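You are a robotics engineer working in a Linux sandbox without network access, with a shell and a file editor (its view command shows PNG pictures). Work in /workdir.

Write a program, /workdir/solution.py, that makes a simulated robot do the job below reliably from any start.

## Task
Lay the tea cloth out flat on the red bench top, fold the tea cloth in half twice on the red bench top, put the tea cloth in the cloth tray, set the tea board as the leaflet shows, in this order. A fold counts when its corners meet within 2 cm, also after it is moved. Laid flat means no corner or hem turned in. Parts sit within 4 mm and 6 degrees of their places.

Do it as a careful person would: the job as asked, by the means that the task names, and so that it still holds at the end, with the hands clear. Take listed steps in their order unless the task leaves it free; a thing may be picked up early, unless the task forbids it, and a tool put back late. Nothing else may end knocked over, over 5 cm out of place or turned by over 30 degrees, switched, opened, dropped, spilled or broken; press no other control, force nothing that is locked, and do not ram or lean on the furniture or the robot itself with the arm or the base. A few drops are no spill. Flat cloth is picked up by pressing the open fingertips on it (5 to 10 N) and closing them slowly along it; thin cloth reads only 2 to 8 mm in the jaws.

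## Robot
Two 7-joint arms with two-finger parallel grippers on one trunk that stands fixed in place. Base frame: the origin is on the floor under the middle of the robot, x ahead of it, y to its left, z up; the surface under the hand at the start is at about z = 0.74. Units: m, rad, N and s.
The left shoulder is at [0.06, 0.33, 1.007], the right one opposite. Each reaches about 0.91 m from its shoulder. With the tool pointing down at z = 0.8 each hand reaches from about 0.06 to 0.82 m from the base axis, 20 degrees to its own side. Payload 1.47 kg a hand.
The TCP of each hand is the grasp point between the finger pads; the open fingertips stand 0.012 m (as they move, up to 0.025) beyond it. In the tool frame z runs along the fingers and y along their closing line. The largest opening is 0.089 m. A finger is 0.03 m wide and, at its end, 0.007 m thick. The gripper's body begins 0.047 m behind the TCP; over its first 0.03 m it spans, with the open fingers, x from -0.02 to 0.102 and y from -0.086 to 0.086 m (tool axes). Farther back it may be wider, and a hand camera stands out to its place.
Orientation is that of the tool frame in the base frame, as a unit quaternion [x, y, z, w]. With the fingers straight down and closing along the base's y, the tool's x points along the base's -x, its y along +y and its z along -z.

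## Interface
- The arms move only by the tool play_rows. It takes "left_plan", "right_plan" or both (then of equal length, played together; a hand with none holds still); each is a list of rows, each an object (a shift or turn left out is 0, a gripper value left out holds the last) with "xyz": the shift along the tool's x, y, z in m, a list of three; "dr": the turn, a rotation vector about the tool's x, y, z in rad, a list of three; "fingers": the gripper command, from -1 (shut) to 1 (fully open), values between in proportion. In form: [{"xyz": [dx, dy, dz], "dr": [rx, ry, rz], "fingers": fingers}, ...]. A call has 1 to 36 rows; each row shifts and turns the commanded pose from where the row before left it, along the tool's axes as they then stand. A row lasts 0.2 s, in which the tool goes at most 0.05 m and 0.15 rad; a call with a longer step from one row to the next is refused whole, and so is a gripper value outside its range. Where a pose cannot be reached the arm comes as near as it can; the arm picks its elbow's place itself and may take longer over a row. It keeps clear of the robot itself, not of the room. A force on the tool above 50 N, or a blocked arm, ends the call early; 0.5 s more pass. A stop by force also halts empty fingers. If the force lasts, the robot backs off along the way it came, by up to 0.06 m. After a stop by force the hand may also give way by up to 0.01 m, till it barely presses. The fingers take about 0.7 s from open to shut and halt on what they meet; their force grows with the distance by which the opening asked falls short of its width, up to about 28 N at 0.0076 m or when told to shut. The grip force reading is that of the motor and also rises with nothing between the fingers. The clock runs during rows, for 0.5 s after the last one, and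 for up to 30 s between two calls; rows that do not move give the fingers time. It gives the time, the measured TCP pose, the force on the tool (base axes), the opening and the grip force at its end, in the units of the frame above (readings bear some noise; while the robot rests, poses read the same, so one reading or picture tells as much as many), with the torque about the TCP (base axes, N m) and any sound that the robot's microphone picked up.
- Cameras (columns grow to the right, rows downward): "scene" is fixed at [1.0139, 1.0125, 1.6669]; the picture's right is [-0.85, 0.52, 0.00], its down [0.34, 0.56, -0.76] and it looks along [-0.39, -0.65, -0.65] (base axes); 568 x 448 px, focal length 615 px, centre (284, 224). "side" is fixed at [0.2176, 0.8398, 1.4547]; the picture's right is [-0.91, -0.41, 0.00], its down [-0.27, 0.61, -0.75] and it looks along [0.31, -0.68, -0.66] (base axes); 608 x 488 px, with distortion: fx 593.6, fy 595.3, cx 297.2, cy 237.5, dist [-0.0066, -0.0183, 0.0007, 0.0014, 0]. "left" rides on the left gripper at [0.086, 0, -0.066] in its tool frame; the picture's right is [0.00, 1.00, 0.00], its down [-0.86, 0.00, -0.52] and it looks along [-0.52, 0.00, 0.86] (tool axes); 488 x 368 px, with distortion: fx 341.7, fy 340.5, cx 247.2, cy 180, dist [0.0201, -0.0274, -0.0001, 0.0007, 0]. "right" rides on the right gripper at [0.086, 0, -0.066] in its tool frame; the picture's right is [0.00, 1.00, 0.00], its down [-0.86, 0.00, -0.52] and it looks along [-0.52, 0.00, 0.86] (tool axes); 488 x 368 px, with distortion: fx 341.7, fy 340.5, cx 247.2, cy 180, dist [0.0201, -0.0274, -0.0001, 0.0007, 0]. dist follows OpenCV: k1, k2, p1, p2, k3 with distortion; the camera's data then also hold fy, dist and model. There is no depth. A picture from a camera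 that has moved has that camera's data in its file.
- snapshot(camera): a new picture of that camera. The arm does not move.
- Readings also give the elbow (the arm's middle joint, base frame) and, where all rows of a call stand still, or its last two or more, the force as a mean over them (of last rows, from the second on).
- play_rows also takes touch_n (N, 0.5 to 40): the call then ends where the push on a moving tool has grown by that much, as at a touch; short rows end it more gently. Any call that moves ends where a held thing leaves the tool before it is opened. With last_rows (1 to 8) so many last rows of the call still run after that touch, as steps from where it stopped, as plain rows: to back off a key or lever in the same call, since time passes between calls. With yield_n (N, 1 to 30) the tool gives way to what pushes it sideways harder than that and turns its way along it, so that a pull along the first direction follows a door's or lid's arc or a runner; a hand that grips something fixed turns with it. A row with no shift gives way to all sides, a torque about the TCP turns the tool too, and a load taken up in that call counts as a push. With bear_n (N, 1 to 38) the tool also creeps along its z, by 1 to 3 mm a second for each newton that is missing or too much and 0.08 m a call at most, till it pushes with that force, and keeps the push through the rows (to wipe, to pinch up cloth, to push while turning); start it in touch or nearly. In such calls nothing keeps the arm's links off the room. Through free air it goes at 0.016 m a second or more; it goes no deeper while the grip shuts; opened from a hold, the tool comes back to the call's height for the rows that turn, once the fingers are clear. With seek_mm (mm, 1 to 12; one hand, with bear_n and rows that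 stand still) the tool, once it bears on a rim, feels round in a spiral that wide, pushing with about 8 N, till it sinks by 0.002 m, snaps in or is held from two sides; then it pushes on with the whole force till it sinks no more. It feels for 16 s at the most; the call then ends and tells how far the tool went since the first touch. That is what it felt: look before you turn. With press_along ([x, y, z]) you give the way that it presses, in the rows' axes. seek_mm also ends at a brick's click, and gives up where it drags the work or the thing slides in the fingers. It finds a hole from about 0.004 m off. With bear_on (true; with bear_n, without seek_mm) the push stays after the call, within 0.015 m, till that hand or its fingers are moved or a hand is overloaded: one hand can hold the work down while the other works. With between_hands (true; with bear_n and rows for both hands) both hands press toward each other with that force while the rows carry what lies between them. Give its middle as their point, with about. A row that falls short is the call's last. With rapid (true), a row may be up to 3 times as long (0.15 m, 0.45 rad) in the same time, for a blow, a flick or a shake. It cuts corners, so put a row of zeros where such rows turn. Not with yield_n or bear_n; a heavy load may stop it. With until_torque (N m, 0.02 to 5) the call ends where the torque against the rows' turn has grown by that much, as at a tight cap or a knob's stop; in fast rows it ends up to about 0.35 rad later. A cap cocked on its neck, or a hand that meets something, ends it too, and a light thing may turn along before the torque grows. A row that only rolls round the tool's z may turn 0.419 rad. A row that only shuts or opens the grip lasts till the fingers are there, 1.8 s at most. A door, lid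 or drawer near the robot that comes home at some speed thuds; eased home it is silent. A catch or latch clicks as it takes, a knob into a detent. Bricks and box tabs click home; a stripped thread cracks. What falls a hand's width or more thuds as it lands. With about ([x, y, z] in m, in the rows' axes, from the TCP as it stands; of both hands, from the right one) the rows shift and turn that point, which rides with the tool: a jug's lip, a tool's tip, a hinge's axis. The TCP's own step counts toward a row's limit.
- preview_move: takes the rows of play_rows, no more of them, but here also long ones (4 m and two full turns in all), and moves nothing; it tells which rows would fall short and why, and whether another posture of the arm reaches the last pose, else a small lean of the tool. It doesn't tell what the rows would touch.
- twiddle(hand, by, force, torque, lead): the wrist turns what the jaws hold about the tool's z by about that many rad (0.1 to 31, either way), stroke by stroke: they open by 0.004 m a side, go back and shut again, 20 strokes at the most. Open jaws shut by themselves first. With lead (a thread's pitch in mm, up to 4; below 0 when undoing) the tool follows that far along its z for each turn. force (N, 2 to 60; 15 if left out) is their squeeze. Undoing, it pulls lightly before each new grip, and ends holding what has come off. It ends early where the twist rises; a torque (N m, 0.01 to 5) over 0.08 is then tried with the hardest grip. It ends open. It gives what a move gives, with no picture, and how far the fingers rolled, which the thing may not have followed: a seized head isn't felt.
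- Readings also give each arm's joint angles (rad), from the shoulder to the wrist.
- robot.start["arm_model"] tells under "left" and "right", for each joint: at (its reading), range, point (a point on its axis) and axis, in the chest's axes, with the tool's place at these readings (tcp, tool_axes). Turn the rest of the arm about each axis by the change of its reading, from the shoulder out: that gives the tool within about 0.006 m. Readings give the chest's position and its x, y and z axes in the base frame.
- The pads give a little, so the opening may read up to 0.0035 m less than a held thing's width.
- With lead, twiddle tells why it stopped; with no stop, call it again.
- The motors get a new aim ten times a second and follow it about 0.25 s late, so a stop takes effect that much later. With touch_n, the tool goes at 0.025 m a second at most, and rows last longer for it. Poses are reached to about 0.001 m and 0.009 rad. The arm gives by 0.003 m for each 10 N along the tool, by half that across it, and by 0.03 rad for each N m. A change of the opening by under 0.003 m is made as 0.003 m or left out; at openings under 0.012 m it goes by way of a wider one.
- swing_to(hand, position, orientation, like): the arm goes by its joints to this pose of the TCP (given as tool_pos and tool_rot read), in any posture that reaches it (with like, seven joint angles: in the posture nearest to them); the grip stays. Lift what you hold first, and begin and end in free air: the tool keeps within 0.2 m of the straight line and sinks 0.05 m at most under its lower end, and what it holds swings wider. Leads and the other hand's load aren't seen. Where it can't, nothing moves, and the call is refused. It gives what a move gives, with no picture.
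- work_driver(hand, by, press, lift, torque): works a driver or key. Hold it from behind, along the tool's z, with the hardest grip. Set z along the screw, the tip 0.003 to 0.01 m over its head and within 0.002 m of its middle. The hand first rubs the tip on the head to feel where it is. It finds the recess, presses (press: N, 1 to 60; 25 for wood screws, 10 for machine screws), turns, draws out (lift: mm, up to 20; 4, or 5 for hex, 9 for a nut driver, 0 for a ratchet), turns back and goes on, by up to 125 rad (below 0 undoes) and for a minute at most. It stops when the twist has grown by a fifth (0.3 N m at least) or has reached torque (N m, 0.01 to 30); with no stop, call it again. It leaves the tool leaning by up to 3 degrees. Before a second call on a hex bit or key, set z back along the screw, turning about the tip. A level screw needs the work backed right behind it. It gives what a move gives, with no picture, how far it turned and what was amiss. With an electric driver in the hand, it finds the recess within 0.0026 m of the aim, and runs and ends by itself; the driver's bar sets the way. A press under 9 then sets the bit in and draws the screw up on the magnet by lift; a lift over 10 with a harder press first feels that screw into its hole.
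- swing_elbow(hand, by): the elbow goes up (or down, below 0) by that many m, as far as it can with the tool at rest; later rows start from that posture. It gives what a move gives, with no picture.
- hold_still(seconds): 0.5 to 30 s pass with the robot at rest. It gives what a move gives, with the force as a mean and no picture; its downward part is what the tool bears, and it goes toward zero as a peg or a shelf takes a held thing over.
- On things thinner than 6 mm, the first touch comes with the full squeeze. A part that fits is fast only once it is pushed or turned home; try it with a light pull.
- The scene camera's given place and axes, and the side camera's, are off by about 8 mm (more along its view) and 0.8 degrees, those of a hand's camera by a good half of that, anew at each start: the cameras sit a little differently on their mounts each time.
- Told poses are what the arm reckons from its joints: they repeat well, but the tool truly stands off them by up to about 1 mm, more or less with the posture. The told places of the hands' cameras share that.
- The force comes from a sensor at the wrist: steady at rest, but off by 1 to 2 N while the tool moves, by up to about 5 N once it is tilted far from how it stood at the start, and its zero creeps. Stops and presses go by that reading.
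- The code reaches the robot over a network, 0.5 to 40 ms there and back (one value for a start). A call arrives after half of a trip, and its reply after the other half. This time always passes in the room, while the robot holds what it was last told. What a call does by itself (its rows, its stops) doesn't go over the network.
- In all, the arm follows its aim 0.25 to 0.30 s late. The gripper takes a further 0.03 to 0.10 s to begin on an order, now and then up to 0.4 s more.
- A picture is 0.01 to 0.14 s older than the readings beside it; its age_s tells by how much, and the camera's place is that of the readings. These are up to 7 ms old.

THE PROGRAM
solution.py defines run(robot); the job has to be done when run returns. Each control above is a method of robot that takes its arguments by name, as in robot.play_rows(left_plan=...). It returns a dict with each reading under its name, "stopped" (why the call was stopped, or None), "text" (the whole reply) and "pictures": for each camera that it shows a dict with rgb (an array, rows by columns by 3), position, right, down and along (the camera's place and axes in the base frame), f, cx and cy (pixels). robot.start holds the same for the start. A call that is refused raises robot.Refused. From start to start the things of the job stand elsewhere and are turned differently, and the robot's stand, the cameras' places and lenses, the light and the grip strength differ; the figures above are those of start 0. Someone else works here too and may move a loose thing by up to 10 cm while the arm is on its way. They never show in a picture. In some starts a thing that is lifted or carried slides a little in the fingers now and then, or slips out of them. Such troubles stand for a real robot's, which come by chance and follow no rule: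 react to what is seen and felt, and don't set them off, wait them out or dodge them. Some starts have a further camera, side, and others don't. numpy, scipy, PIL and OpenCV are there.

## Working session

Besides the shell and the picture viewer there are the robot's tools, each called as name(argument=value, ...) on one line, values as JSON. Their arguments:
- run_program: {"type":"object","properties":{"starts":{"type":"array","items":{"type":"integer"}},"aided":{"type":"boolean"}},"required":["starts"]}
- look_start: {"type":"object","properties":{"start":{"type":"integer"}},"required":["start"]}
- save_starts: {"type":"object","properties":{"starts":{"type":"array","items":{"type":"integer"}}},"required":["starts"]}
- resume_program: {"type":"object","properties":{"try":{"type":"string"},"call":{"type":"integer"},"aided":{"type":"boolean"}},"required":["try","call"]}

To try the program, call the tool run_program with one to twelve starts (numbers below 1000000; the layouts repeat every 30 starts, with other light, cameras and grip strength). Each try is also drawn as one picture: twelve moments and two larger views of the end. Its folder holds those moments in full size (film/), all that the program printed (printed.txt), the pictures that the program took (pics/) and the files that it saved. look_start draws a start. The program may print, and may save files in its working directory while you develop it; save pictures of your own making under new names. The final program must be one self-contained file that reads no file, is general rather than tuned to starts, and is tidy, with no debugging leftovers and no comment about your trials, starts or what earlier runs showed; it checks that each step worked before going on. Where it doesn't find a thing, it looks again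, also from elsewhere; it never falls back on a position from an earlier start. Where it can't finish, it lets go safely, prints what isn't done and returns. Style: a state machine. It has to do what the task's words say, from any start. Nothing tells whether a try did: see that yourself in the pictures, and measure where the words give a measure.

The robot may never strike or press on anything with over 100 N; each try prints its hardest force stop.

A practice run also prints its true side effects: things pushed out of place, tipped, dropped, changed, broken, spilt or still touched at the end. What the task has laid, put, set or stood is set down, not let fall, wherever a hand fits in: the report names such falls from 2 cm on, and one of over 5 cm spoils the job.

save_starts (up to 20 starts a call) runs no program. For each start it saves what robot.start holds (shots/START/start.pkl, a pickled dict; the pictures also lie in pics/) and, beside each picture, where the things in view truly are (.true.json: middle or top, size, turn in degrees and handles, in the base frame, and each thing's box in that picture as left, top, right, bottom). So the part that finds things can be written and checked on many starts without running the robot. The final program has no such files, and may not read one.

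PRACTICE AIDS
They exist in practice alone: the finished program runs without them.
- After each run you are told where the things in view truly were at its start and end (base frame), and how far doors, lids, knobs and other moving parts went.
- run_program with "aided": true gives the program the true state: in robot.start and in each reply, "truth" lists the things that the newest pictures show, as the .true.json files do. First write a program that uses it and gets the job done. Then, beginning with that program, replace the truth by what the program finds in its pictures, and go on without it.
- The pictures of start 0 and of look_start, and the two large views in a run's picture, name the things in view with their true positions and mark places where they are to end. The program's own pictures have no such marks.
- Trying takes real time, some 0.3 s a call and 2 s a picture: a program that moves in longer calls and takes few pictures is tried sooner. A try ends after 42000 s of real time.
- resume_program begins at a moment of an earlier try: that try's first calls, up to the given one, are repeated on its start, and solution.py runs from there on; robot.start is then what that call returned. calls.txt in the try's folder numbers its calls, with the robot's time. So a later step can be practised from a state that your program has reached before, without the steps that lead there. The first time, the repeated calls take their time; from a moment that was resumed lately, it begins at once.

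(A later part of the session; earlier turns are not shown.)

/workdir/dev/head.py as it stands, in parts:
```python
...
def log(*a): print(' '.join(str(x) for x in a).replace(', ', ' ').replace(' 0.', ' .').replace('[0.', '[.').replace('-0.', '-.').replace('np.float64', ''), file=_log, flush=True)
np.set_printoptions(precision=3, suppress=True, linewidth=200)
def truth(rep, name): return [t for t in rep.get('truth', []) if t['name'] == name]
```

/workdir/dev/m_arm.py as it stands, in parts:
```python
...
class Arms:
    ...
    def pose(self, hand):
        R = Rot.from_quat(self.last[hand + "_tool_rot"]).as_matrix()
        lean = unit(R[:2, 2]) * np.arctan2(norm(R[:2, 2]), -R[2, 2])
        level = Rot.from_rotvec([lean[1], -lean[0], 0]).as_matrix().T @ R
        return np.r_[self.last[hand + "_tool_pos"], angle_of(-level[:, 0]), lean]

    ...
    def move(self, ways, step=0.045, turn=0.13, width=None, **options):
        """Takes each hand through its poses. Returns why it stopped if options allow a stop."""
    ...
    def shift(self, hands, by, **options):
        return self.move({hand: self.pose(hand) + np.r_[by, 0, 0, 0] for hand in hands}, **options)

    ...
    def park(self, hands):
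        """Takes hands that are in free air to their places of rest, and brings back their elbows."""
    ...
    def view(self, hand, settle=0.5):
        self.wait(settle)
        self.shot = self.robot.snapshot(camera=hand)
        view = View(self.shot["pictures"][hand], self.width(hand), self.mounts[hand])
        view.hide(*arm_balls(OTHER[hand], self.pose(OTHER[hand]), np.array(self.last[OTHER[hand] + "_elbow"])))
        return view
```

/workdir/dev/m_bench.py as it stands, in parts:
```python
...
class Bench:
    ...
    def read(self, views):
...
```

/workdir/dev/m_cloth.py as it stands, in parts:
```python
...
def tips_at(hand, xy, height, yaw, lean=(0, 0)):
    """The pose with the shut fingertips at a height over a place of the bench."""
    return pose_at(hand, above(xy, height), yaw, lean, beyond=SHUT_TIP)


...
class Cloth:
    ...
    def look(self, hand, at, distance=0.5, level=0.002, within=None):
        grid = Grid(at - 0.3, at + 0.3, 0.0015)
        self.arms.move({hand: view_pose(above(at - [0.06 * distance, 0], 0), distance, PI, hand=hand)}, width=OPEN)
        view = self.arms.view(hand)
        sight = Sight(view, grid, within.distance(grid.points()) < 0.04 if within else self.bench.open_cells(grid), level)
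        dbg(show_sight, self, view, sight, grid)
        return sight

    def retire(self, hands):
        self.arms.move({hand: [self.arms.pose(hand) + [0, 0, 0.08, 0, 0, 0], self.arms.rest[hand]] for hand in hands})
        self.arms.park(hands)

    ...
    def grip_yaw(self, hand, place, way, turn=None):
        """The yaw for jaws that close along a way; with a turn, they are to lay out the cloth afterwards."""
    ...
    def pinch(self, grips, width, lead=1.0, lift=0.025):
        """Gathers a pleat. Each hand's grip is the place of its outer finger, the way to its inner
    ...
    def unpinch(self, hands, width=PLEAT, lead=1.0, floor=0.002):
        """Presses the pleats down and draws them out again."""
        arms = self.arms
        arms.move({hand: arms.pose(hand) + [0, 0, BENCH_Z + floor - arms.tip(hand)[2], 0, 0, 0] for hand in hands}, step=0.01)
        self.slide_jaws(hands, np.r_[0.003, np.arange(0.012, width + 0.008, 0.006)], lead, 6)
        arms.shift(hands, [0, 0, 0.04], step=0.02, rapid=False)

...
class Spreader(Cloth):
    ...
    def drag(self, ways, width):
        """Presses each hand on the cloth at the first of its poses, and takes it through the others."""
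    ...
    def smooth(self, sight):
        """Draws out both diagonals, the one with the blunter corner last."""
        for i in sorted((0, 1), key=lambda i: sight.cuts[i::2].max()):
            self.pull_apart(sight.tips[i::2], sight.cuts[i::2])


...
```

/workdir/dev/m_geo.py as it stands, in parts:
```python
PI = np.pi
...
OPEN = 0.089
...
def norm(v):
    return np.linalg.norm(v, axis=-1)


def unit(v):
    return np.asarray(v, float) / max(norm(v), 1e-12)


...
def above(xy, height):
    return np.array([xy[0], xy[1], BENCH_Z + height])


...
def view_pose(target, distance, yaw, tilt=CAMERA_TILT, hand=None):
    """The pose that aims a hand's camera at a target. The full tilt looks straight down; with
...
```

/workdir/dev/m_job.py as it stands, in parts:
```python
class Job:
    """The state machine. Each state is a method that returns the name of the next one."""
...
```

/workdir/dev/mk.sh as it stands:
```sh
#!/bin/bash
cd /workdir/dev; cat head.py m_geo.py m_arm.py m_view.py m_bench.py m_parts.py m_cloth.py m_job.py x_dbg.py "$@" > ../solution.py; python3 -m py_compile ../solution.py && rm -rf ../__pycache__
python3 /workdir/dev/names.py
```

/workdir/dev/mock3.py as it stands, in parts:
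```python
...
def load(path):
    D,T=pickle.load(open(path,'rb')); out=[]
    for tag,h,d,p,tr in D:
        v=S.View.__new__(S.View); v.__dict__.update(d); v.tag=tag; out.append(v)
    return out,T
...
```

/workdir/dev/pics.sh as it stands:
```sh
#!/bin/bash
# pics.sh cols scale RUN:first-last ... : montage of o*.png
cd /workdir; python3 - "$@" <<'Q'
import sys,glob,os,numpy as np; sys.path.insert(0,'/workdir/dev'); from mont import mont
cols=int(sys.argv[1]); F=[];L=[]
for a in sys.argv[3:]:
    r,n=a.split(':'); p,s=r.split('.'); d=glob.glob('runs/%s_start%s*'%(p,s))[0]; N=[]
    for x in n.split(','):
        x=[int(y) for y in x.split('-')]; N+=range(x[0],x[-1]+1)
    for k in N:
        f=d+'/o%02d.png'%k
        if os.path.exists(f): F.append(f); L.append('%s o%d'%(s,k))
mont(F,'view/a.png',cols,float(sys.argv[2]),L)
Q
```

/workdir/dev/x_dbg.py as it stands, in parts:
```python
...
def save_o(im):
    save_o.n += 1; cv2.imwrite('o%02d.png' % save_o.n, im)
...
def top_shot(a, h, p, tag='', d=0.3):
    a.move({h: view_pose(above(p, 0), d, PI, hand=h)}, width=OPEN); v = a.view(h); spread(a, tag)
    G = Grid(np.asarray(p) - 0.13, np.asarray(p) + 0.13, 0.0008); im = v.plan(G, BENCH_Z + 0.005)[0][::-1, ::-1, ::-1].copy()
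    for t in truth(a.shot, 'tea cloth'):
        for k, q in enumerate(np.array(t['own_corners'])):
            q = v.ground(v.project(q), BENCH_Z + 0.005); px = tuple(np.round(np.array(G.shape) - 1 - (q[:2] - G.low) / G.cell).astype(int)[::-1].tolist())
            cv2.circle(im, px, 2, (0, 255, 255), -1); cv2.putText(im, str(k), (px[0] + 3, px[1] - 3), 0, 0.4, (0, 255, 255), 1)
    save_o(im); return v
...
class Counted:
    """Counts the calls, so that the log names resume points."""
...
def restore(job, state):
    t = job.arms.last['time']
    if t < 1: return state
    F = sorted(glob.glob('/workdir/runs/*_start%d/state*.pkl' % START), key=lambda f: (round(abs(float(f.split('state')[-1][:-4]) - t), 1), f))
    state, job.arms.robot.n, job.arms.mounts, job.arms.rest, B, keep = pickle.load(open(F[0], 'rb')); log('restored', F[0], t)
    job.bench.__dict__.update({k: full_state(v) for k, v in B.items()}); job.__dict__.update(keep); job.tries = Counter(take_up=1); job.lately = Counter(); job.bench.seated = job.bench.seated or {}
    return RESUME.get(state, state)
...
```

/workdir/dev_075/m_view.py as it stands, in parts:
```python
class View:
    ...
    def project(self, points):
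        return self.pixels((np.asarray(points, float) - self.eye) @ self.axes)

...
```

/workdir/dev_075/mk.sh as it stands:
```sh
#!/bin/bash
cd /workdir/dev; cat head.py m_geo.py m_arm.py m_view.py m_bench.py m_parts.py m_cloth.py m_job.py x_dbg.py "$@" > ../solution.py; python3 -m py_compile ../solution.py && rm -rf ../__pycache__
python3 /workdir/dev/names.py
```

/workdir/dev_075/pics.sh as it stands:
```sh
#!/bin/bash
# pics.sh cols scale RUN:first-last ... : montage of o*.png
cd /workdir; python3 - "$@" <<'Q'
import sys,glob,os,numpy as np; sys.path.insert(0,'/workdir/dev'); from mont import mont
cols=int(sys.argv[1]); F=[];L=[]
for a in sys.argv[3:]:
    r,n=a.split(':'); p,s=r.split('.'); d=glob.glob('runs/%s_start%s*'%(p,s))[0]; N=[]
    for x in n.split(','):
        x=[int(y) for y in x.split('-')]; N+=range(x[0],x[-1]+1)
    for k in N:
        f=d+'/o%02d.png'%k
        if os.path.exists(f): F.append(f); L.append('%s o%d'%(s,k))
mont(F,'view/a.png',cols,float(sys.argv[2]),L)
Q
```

```bash
cd /workdir; python3 - <<'Q'
import pickle,glob,numpy as np
for r,ns in (('083_start245',(7,9,14)),('083_start247',(5,8,11,17)),('083_start259',(8,11)),('083_start263',(17,18))):
    for n in ns:
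        v,low,t=pickle.load(open('runs/%s/sight%02d.pkl'%(r,n),'rb'))
        print(r,n,{k:t[0][k] for k in t[0] if k in('own_corners','top_z','lies_open')})
print(t[0])
Q
dev/pics.sh 7 0.62 083.263:2-9,13-18 083.241:1-9,13-17
```

```text
083_start245 7 {'top_z': 0.754, 'own_corners': [[0.369, -0.138, 0.745], [0.652, -0.158, 0.741], [0.686, 0.131, 0.741], [0.435, 0.128, 0.741]], 'lies_open': 0.95}
083_start245 9 {'top_z': 0.749, 'own_corners': [[0.367, -0.126, 0.745], [0.66, -0.156, 0.741], [0.684, 0.136, 0.741], [0.427, 0.141, 0.741]], 'lies_open': 0.98}
083_start245 14 {'top_z': 0.749, 'own_corners': [[0.626, -0.161, 0.746], [0.68, 0.13, 0.743], [0.393, 0.182, 0.741], [0.365, -0.074, 0.741]], 'lies_open': 0.99}
083_start247 5 {'top_z': 0.758, 'own_corners': [[0.689, 0.131, 0.741], [0.403, 0.061, 0.741], [0.457, -0.224, 0.741], [0.676, -0.155, 0.742]], 'lies_open': 0.92}
083_start247 8 {'top_z': 0.754, 'own_corners': [[0.687, 0.127, 0.742], [0.4, 0.069, 0.741], [0.466, -0.215, 0.741], [0.696, -0.158, 0.741]], 'lies_open': 0.94}
083_start247 11 {'top_z': 0.755, 'own_corners': [[0.666, 0.122, 0.742], [0.369, 0.116, 0.741], [0.381, -0.178, 0.741], [0.617, -0.16, 0.741]], 'lies_open': 0.97}
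083_start247 17 {'top_z': 0.753, 'own_corners': [[0.692, 0.127, 0.742], [0.399, 0.11, 0.741], [0.422, -0.18, 0.741], [0.658, -0.156, 0.741]], 'lies_open': 0.95}
083_start259 8 {'top_z': 0.755, 'own_corners': [[0.655, -0.159, 0.741], [0.365, -0.141, 0.744], [0.39, 0.146, 0.743], [0.623, 0.06, 0.741]], 'lies_open': 0.92}
083_start259 11 {'top_z': 0.756, 'own_corners': [[0.655, -0.136, 0.741], [0.368, -0.131, 0.742], [0.371, 0.141, 0.744], [0.608, 0.079, 0.741]], 'lies_open': 0.9}
083_start263 17 {'top_z': 0.75, 'own_corners': [[0.311, 0.089, 0.743], [0.304, -0.147, 0.749], [0.596, -0.159, 0.748], [0.604, 0.078, 0.742]], 'lies_open': 0.88}
083_start263 18 {'top_z': 0.75, 'own_corners': [[0.312, 0.092, 0.744], [0.302, -0.143, 0.747], [0.594, -0.159, 0.747], [0.605, 0.079, 0.742]], 'lies_open': 0.88}
{'name': 'tea cloth', 'centre': [0.454, -0.058, 0.742], 'corners': [[0.312, 0.092, 0.744], [0.305, -0.171, 0.745], [0.594, -0.187, 0.741], [0.605, 0.079, 0.742]], 'top_z': 0.75, 'own_corners': [[0.312, 0.092, 0.744], [0.302, -0.143, 0.747], [0.594, -0.159, 0.747], [0.605, 0.079, 0.742]], 'lies_open': 0.88}
```

View /workdir/view/a.png

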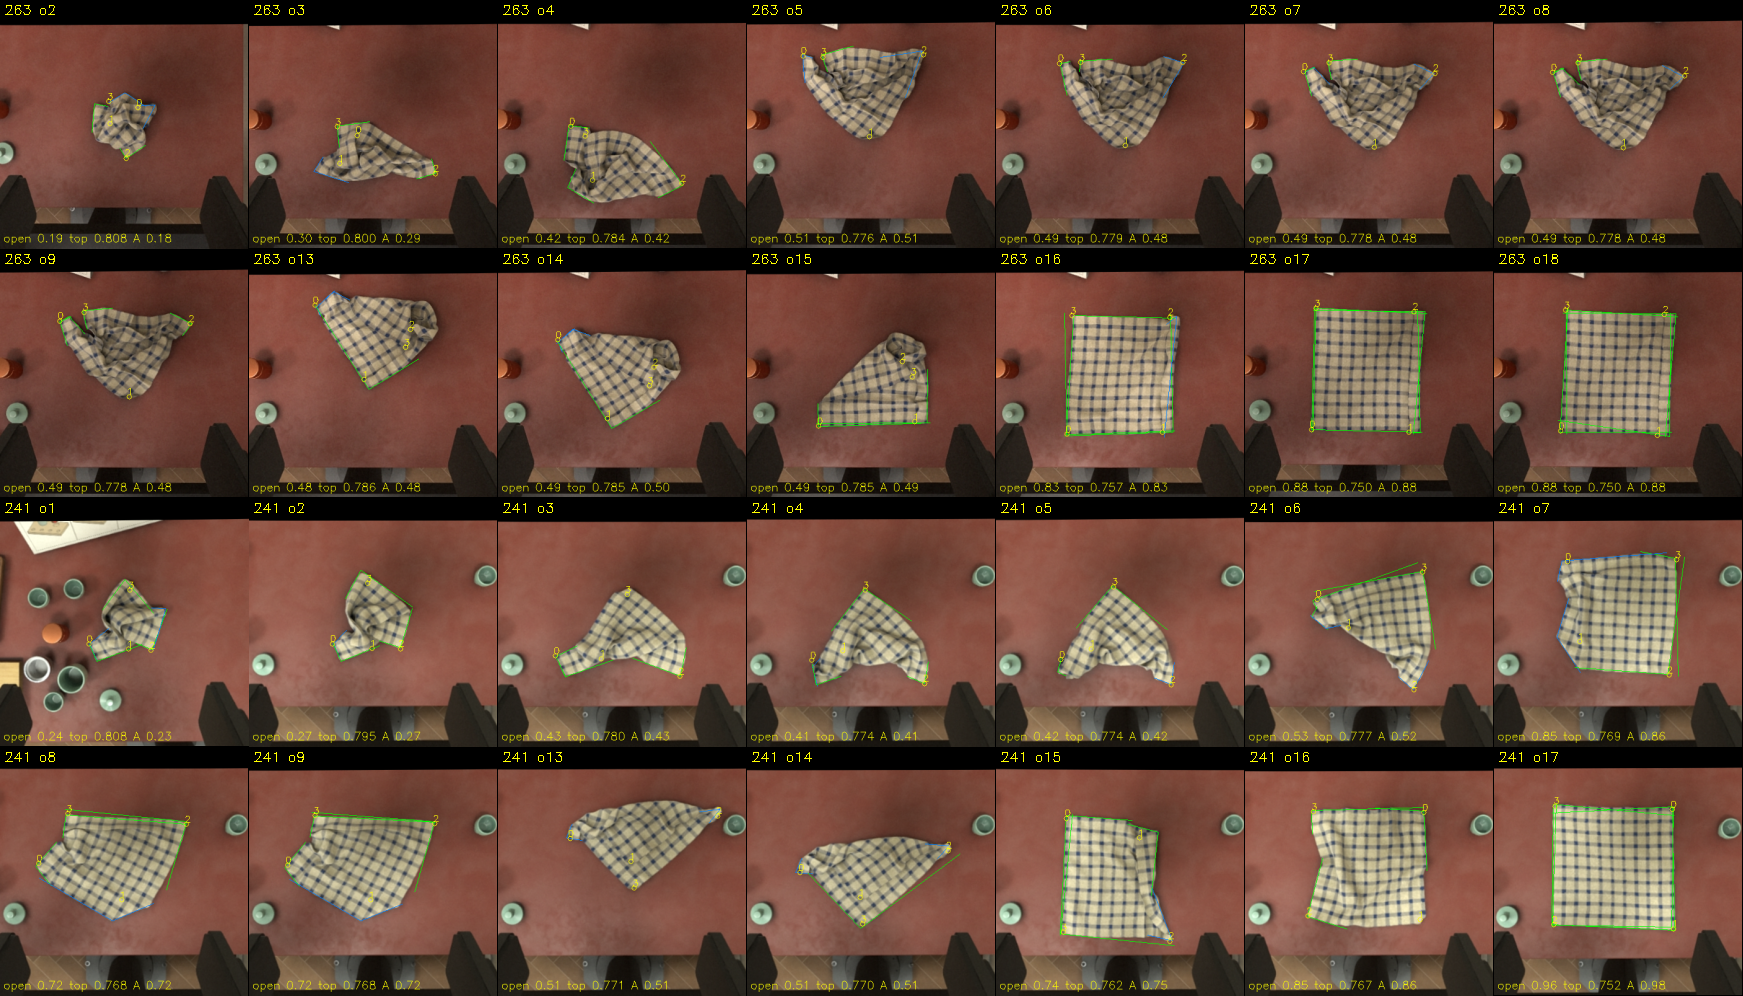

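```bash
cd /workdir
cat > dev/e32.py <<'E'
STOP_AT, RESUME, CAP, CORNER_SHOTS = (), {}, 1100, False
def side_view(a, h, p, yaw, d=0.22, tilt=-0.5):
    a.move({h: view_pose(p, d, yaw, tilt)}, width=OPEN); v = a.view(h); im = v.rgb[..., ::-1].copy()
    for t in truth(a.shot, 'tea cloth'):
        log('   corners', t['own_corners'])
        for k, q in enumerate(np.array(t['own_corners'])): cv2.circle(im, tuple(int(x) for x in v.project(q)), 2, (0, 255, 255), -1)
    save_o(im)
def experiment(job):
    a, S = job.arms, job.spreader
    s = S.look('left', job.cloth_at, 0.53)
    C = np.array(truth(a.shot, 'tea cloth')[0]['own_corners'])[:, :2]
    c = s.quad[np.argmin(norm(s.quad - C[3]))]; inward = unit(s.centre - c)
    top_shot(a, 'left', c + 0.04 * inward, d=0.2)
    side_view(a, 'left', above(c + 0.02 * inward, 0.01), -PI / 2 - 0.3, 0.25, -0.35)
    place = c + 0.06 * inward
    a.move({'left': a.pose('left') + [0, 0.1, 0.03, 0, 0, 0]})
    S.pinch({'right': (place, inward, S.grip_yaw('right', place, inward))}, 0.05)
    for up in (0.0, 0.03, 0.04):
        a.shift(['right'], [0, 0, up], step=0.01)
        side_view(a, 'left', above(c + 0.05 * inward, 0.03), -PI / 2 - 0.3, 0.28, -0.45)
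    a.shift(['right'], np.r_[0.04 * inward, -0.08], step=0.01)
    side_view(a, 'left', above(c + 0.07 * inward, 0.02), -PI / 2 - 0.3, 0.28, -0.45)
    S.unpinch(['right'], 0.05); S.retire(['right'])
    S.look('left', job.cloth_at, 0.53)
def run(robot):
    try:
        job = Job(Counted(robot)); restore(job, 'wake'); experiment(job)
    except Exception:
        import traceback; log(traceback.format_exc()[-900:])
E
dev/mk.sh e32.py
```

```text
(no output)
```

resume_program(try="083_start245", call=263, aided=true)

```text
start 245: the program ran to its end; ended at 570 s after 38 calls; force stops 0; side effects: none; picture: runs/084_start245/film.png
truly, at the start (base frame, m): tea cloth middle [0.573, 0.291, 0.756], its own corners [[0.555, 0.385, 0.747], [0.529, 0.293, 0.741], [0.51, 0.202, 0.741], [0.673, 0.295, 0.741]], 30% lying open; red bench top top [0.675, 0.28, 0.74], turned -90.0 degrees; tray top [0.64, 0.519, 0.745], turned -81.0 degrees; tea board middle [0.405, 0.591, 0.751], turned -94.0 degrees; brewing pot middle [0.52, 0.038, 0.771], turned -34.0 degrees; leaf caddy middle [0.507, -0.207, 0.772], turned -29.0 degrees; tasting cup middle [0.378, 0.143, 0.759], turned 106.0 degrees; tasting cup middle [0.688, 0.05, 0.759], turned -54.0 degrees; tasting cup middle [0.392, -0.092, 0.759], turned -167.0 degrees; tasting cup middle [0.519, -0.049, 0.759], turned -100.0 degrees; tea strainer middle [0.646, -0.054, 0.762], turned -55.0 degrees; pot lid middle [0.642, 0.194, 0.755], turned -4.0 degrees; cloth tray middle [0.64, 0.519, 0.749], turned -81.0 degrees
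truly, at the end (base frame, m): tea cloth middle [0.488, 0.031, 0.746], its own corners [[0.387, -0.091, 0.745], [0.606, -0.107, 0.741], [0.623, 0.174, 0.741], [0.454, 0.088, 0.741]], 68% lying open; red bench top top [0.675, 0.28, 0.74], turned -90.0 degrees; tray top [0.64, 0.519, 0.745], turned -81.0 degrees; tea board middle [0.405, 0.591, 0.751], turned -94.0 degrees; brewing pot middle [0.561, 0.719, 0.771], turned 37.0 degrees; leaf caddy middle [0.581, -0.259, 0.772], turned -37.0 degrees; tasting cup middle [0.342, 0.359, 0.759], turned 144.0 degrees; tasting cup middle [0.421, 0.279, 0.759], turned -39.0 degrees; tasting cup middle [0.581, -0.359, 0.759], turned 142.0 degrees; tasting cup middle [0.742, -0.179, 0.759], turned -130.0 degrees; tea strainer middle [0.341, 0.259, 0.762], turned -37.0 degrees; pot lid middle [0.442, 0.379, 0.755], turned 41.0 degrees
```

```bash
cd /workdir; cat runs/084_start245/log.txt | cut -c1-200; dev/pics.sh 4 1.0 084.245:1-9
```

```text
restored /workdir/runs/083_start245/state515.0.pkl 515.0
  o1 sides [249 284 293 282] area .878 cuts [13  3  2  1] dent 20 true (0.86 array([231 225 288 223]) array([341 342]))
 max2d 342 max3d 342 [[-119 -106 21] [100 -152 1] [121 135 1] [-102 124 1]] top .767
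   corners [[.414 -.097 .761] [.633 -.143 .741] [.654 .144 .741] [.431 .133 .741]]
   held | r [.456 .07  .76 ] w0.002 
   corners [[.414 -.097 .761] [.633 -.143 .741] [.66 .143 .741] [.42 .124 .741]]
   corners [[.41 -.098 .759] [.633 -.143 .741] [.652 .148 .741] [.432 .106 .741]]
   corners [[.387 -.092 .745] [.623 -.126 .741] [.615 .162 .741] [.466 .071 .764]]
   corners [[.389 -.094 .747] [.623 -.126 .741] [.616 .161 .741] [.482 .061 .741]]
  o8 sides [226 264 294 267] area .694 cuts [50  2  3 50] dent 59 true (0.68 array([191 220 282 190]) array([355 247]))
```

View /workdir/view/a.png

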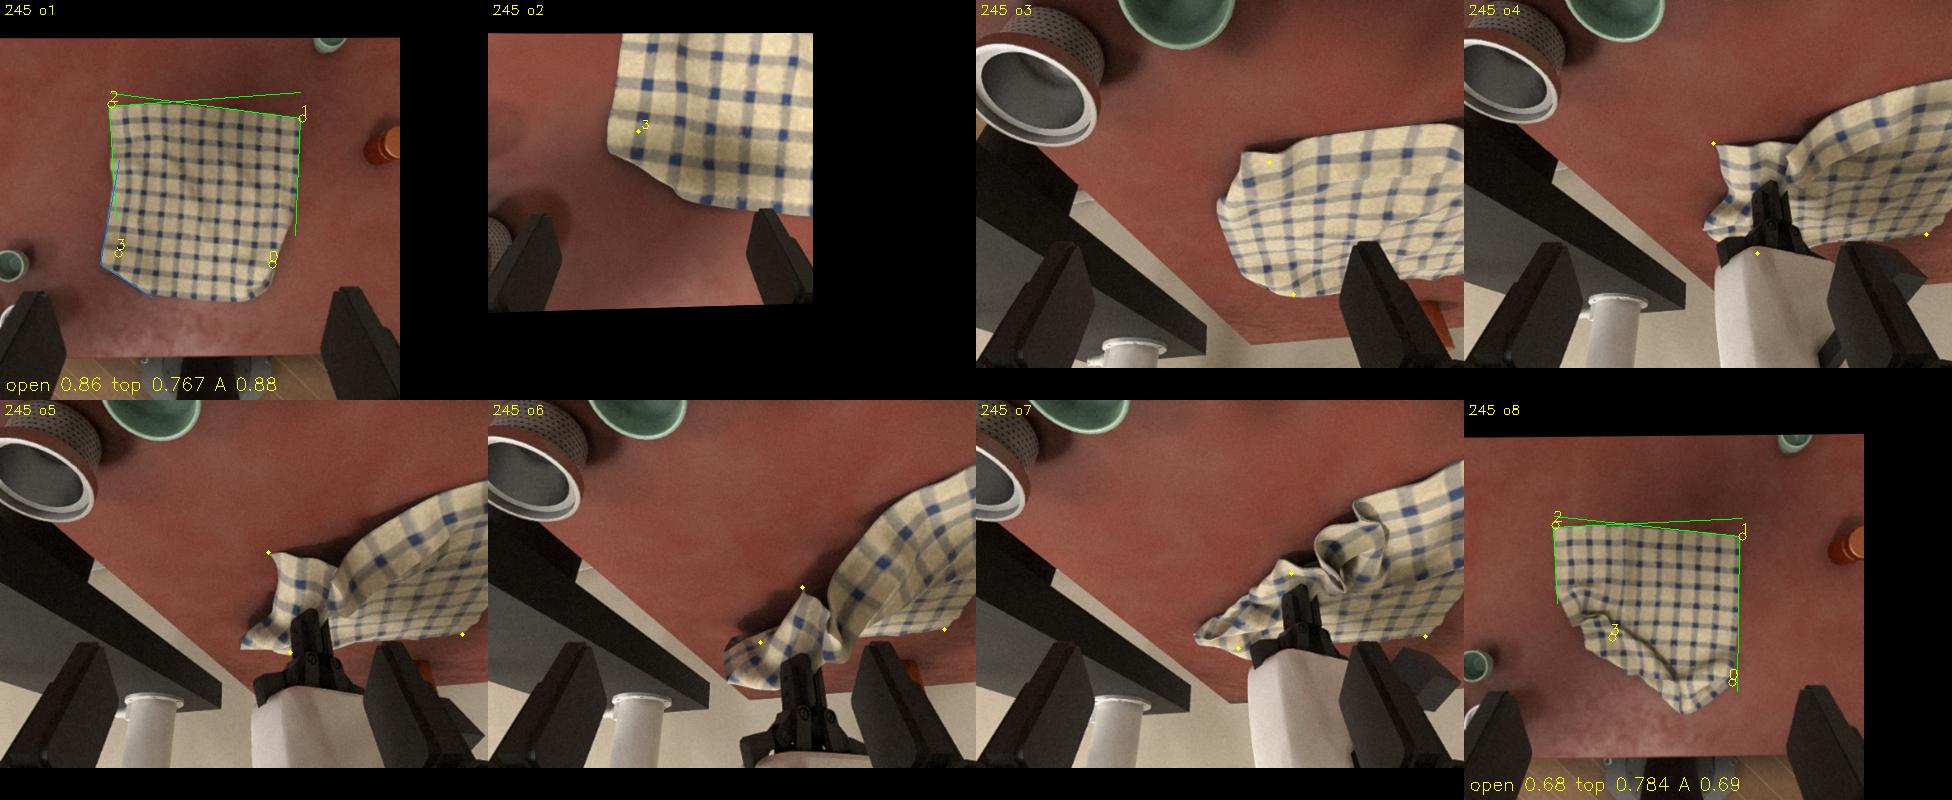

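```bash
cd /workdir; python3 - <<'Q'
import sys; sys.path.insert(0,'dev')
s=open('dev/e32.py').read()
s=s.replace("    save_o(im)\n","    save_o(im[::-1, ::-1][100:, 44:444].copy())\n")
a=s.index('def experiment'); b=s.index('def run')
s=s[:a]+'''def corner(job, k):
    a, S = job.arms, job.spreader
    s = S.look('left', job.cloth_at, 0.53)
    C = np.array(truth(a.shot, 'tea cloth')[0]['own_corners'])[:, :2]
    c = s.quad[np.argmin(norm(s.quad - C[k]))]
    return s, c, unit(s.centre - c)
def experiment(job):
    a, S = job.arms, job.spreader
    s, c, inward = corner(job, 3); a.park(['left']); S.smooth(s)
    s, c, inward = corner(job, 3)
    top_shot(a, 'left', c + 0.04 * inward, d=0.2)
    side_view(a, 'left', above(c + 0.02 * inward, 0.01), -PI / 2 - 0.3, 0.25, -0.35)
    place = c + 0.06 * inward
    a.move({'left': a.pose('left') + [0, 0.1, 0.03, 0, 0, 0]})
    S.pinch({'right': (place, inward, S.grip_yaw('right', place, inward))}, 0.05, 1, 0.005)
    look = lambda: side_view(a, 'left', above(c + 0.05 * inward, 0.02), -PI / 2 - 0.3, 0.28, -0.45)
    look()
    a.shift(['right'], [0, 0, 0.02], step=0.01); look()
    a.shift(['right'], np.r_[0.03 * inward, -0.01], step=0.01); look()
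    S.unpinch(['right'], 0.05); look(); S.retire(['right'])
    s, c, inward = corner(job, 3); a.park(['left']); S.smooth(s)
    corner(job, 3)
'''+s[b:]
open('dev/e32.py','w').write(s)
Q
dev/mk.sh e32.py
```

```text
(no output)
```

resume_program(try="083_start245", call=263, aided=true)

```text
start 245: the program ran to its end; ended at 670 s after 80 calls; force stops 0; side effects: none; picture: runs/085_start245/film.png
truly, at the start (base frame, m): tea cloth middle [0.573, 0.291, 0.756], its own corners [[0.555, 0.385, 0.747], [0.529, 0.293, 0.741], [0.51, 0.202, 0.741], [0.673, 0.295, 0.741]], 30% lying open; red bench top top [0.675, 0.28, 0.74], turned -90.0 degrees; tray top [0.64, 0.519, 0.745], turned -81.0 degrees; tea board middle [0.405, 0.591, 0.751], turned -94.0 degrees; brewing pot middle [0.52, 0.038, 0.771], turned -34.0 degrees; leaf caddy middle [0.507, -0.207, 0.772], turned -29.0 degrees; tasting cup middle [0.378, 0.143, 0.759], turned 106.0 degrees; tasting cup middle [0.688, 0.05, 0.759], turned -54.0 degrees; tasting cup middle [0.392, -0.092, 0.759], turned -167.0 degrees; tasting cup middle [0.519, -0.049, 0.759], turned -100.0 degrees; tea strainer middle [0.646, -0.054, 0.762], turned -55.0 degrees; pot lid middle [0.642, 0.194, 0.755], turned -4.0 degrees; cloth tray middle [0.64, 0.519, 0.749], turned -81.0 degrees
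truly, at the end (base frame, m): tea cloth middle [0.503, 0.025, 0.742], its own corners [[0.344, -0.11, 0.745], [0.639, -0.134, 0.741], [0.661, 0.156, 0.741], [0.371, 0.185, 0.741]], 99% lying open; red bench top top [0.675, 0.28, 0.74], turned -90.0 degrees; tray top [0.64, 0.519, 0.745], turned -81.0 degrees; tea board middle [0.405, 0.591, 0.751], turned -94.0 degrees; brewing pot middle [0.561, 0.719, 0.771], turned 37.0 degrees; leaf caddy middle [0.581, -0.259, 0.772], turned -37.0 degrees; tasting cup middle [0.342, 0.359, 0.759], turned 144.0 degrees; tasting cup middle [0.421, 0.279, 0.759], turned -39.0 degrees; tasting cup middle [0.581, -0.359, 0.759], turned 142.0 degrees; tasting cup middle [0.742, -0.179, 0.759], turned -130.0 degrees; tea strainer middle [0.341, 0.259, 0.762], turned -37.0 degrees; pot lid middle [0.442, 0.379, 0.755], turned 41.0 degrees
```

```bash
cd /workdir; cat runs/085_start245/log.txt | grep -v "pulled\|swept" | cut -c1-200; dev/pics.sh 5 0.95 085.245:1-10
```

```text
restored /workdir/runs/083_start245/state515.0.pkl 515.0
  o1 sides [248 284 293 282] area .878 cuts [13  4  2  1] dent 20 true (0.86 array([231 225 288 223]) array([341 342]))
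  o2 sides [284 286 288 286] area .948 cuts [ 4  6 11  0] dent 10 true (0.94 array([283 288 293 253]) array([422 364]))
 max2d 422 max3d 422 [[-172 -130 8] [115 -152 1] [154 138 1] [-99 143 1]] top .764
   corners [[.334 -.101 .748] [.621 -.123 .741] [.66 .167 .741] [.407 .172 .741]]
   held | r [.445 .094 .741] w0.0024 
   corners [[.332 -.1 .748] [.621 -.123 .741] [.659 .167 .741] [.406 .147 .741]]
   corners [[.332 -.1 .748] [.621 -.123 .741] [.659 .167 .741] [.408 .15 .741]]
   corners [[.331 -.099 .747] [.621 -.123 .741] [.656 .168 .741] [.425 .127 .741]]
   corners [[.331 -.094 .748] [.619 -.107 .741] [.643 .18 .741] [.39 .162 .741]]
  o9 sides [254 290 296 281] area .873 cuts [ 3  5 10 -4] dent 25 true (0.86 array([263 288 288 254]) array([415 353]))
straighten left [-.031 -.168 -.52 ]
straighten left [-.047 -.161 -.511]
  o10 sides [295 295 288 292] area .994 cuts [1 6 6 5] dent 3 true (0.99 array([296 296 291 291]) array([414 417]))
```

View /workdir/view/a.png

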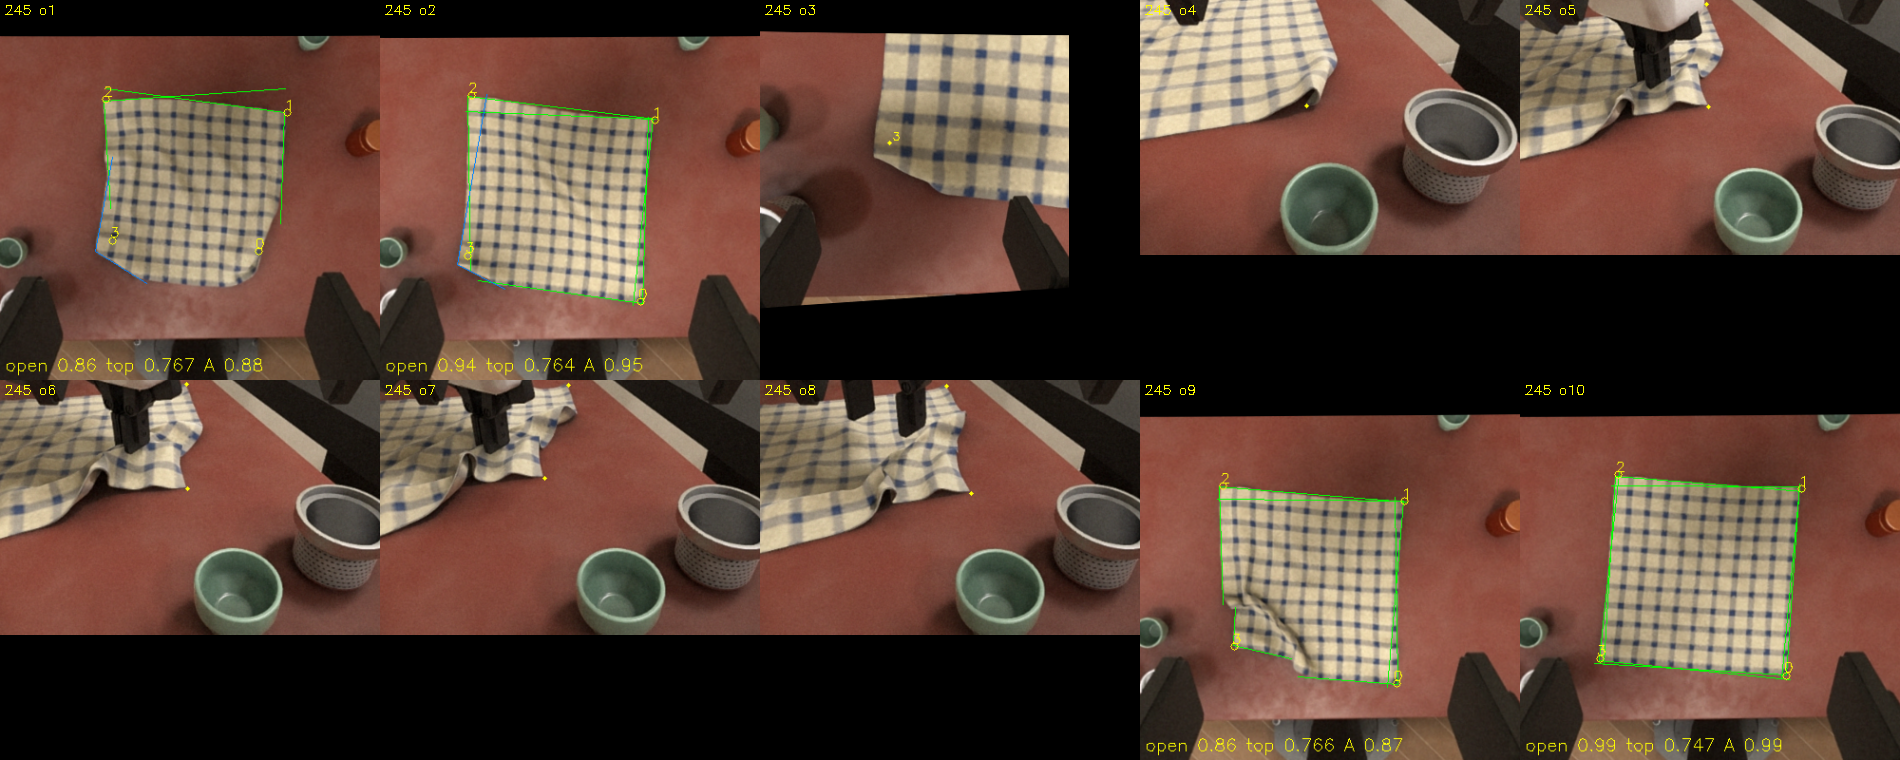

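```bash
cd /workdir
python3 - <<'Q'
s=open('dev/e32.py').read()
a=s.index('def experiment'); b=s.index('def run')
s=s[:a]+'''def experiment(job):
    a, S = job.arms, job.spreader
    s, c, inward = corner(job, 3); a.park(['left']); S.smooth(s)
    s, c, inward = corner(job, 3); a.park(['left'])
    way = unit(inward + [0.8, 0]); place = c + 0.33 * inward
    S.drag({'right': [tips_at('right', place + d * way, 0.003, PI) for d in (0, 0.04, 0.08)]}, 0.014)
    s, c, inward = corner(job, 3)
    place = c + 0.06 * inward; yaw = S.grip_yaw('left', place, inward)
    S.drag({'left': [tips_at('left', place + d * inward, 0.003, yaw) for d in (0, 0.025, 0.05)]}, 0.0)
    s, c, inward = corner(job, 3); a.park(['left']); S.smooth(s)
    corner(job, 3)
'''+s[b:]
open('dev/e32.py','w').write(s)
Q
dev/mk.sh e32.py
```

```text
(no output)
```

resume_program(try="083_start245", call=263, aided=true)

```text
start 245: the program ran to its end; ended at 666 s after 64 calls; force stops 0; side effects: none; picture: runs/086_start245/film.png
truly, at the start (base frame, m): tea cloth middle [0.573, 0.291, 0.756], its own corners [[0.555, 0.385, 0.747], [0.529, 0.293, 0.741], [0.51, 0.202, 0.741], [0.673, 0.295, 0.741]], 30% lying open; red bench top top [0.675, 0.28, 0.74], turned -90.0 degrees; tray top [0.64, 0.519, 0.745], turned -81.0 degrees; tea board middle [0.405, 0.591, 0.751], turned -94.0 degrees; brewing pot middle [0.52, 0.038, 0.771], turned -34.0 degrees; leaf caddy middle [0.507, -0.207, 0.772], turned -29.0 degrees; tasting cup middle [0.378, 0.143, 0.759], turned 106.0 degrees; tasting cup middle [0.688, 0.05, 0.759], turned -54.0 degrees; tasting cup middle [0.392, -0.092, 0.759], turned -167.0 degrees; tasting cup middle [0.519, -0.049, 0.759], turned -100.0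 degrees; tea strainer middle [0.646, -0.054, 0.762], turned -55.0 degrees; pot lid middle [0.642, 0.194, 0.755], turned -4.0 degrees; cloth tray middle [0.64, 0.519, 0.749], turned -81.0 degrees
truly, at the end (base frame, m): tea cloth middle [0.582, -0.034, 0.742], its own corners [[0.444, -0.175, 0.747], [0.73, -0.181, 0.741], [0.727, 0.097, 0.741], [0.439, 0.117, 0.741]], 93% lying open; red bench top top [0.675, 0.28, 0.74], turned -90.0 degrees; tray top [0.64, 0.519, 0.745], turned -81.0 degrees; tea board middle [0.405, 0.591, 0.751], turned -94.0 degrees; brewing pot middle [0.561, 0.719, 0.771], turned 37.0 degrees; leaf caddy middle [0.581, -0.259, 0.772], turned -37.0 degrees; tasting cup middle [0.342, 0.359, 0.759], turned 144.0 degrees; tasting cup middle [0.421, 0.279, 0.759], turned -39.0 degrees; tasting cup middle [0.581, -0.359, 0.759], turned 142.0 degrees; tasting cup middle [0.771, -0.195, 0.759], turned -91.0 degrees; tea strainer middle [0.341, 0.259, 0.762], turned -37.0 degrees; pot lid middle [0.442, 0.379, 0.755], turned 41.0 degrees
```

```bash
cd /workdir; cat runs/086_start245/log.txt | grep -v "pulled\|swept" | cut -c1-200; dev/pics.sh 5 0.95 086.245:1-10
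```

```text
restored /workdir/runs/083_start245/state515.0.pkl 515.0
  o1 sides [248 284 293 282] area .878 cuts [13  4  2  1] dent 20 true (0.86 array([231 225 288 223]) array([341 342]))
  o2 sides [285 290 292 286] area .960 cuts [ 1  8  6 -1] dent 16 true (0.96 array([272 288 292 251]) array([420 356]))
   pressed | r [ .6   -.09   .742] w0.0139 stopped in row 13 (r
   drawn | r [ .673 -.129  .741] w0.0139 
  o3 sides [289 293 290 291] area .979 cuts [-1 14  6  3] dent 3 true (0.99 array([295 290 294 290]) array([419 408]))
   pressed | l [.48  .077 .742] w0.0 stopped in row 13 (l
   drawn | l [.515 .039 .742] w0.0 
  o4 sides [263 300 299 270] area .888 cuts [ 0 14  7  0] dent 18 true (0.89 array([265 290 294 259]) array([419 361]))
  o5 sides [293 279 276 289] area .929 cuts [ 3 11  7  3] dent 15 true (0.93 array([292 286 278 289]) array([393 417]))
```

View /workdir/view/a.png

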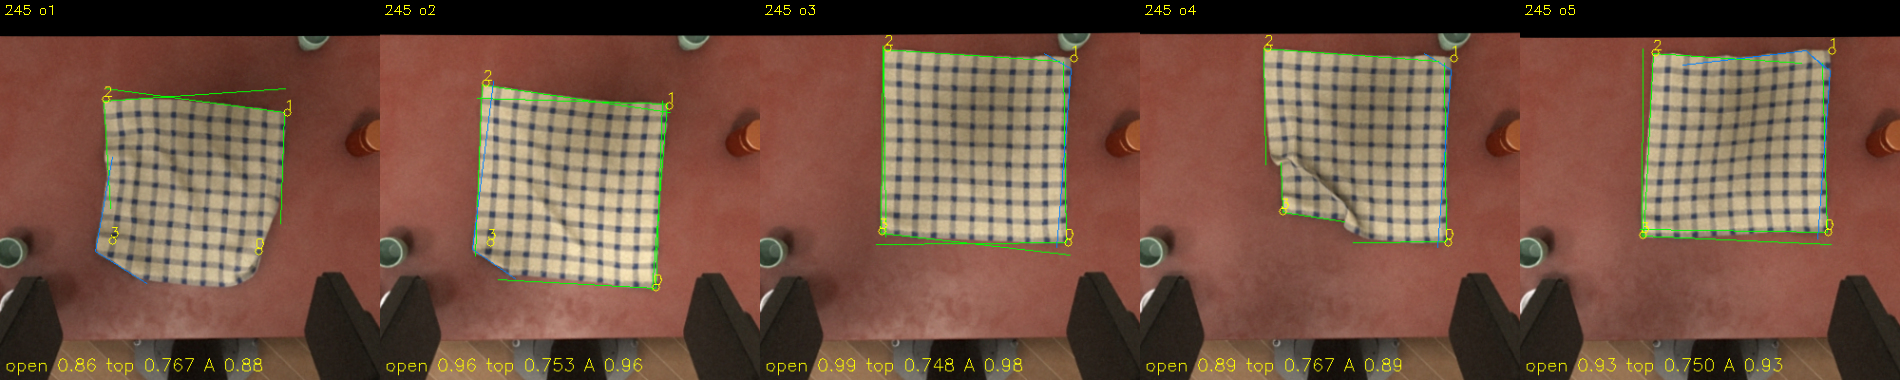

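```bash
cd /workdir
dev/pics.sh 8 0.55 083.242:1-8 083.251:1-8 083.252:1-8 083.269:1-8 083.259:1 083.263:1 083.251:11-14 083.242:11-12
```

```text
(no output)
```

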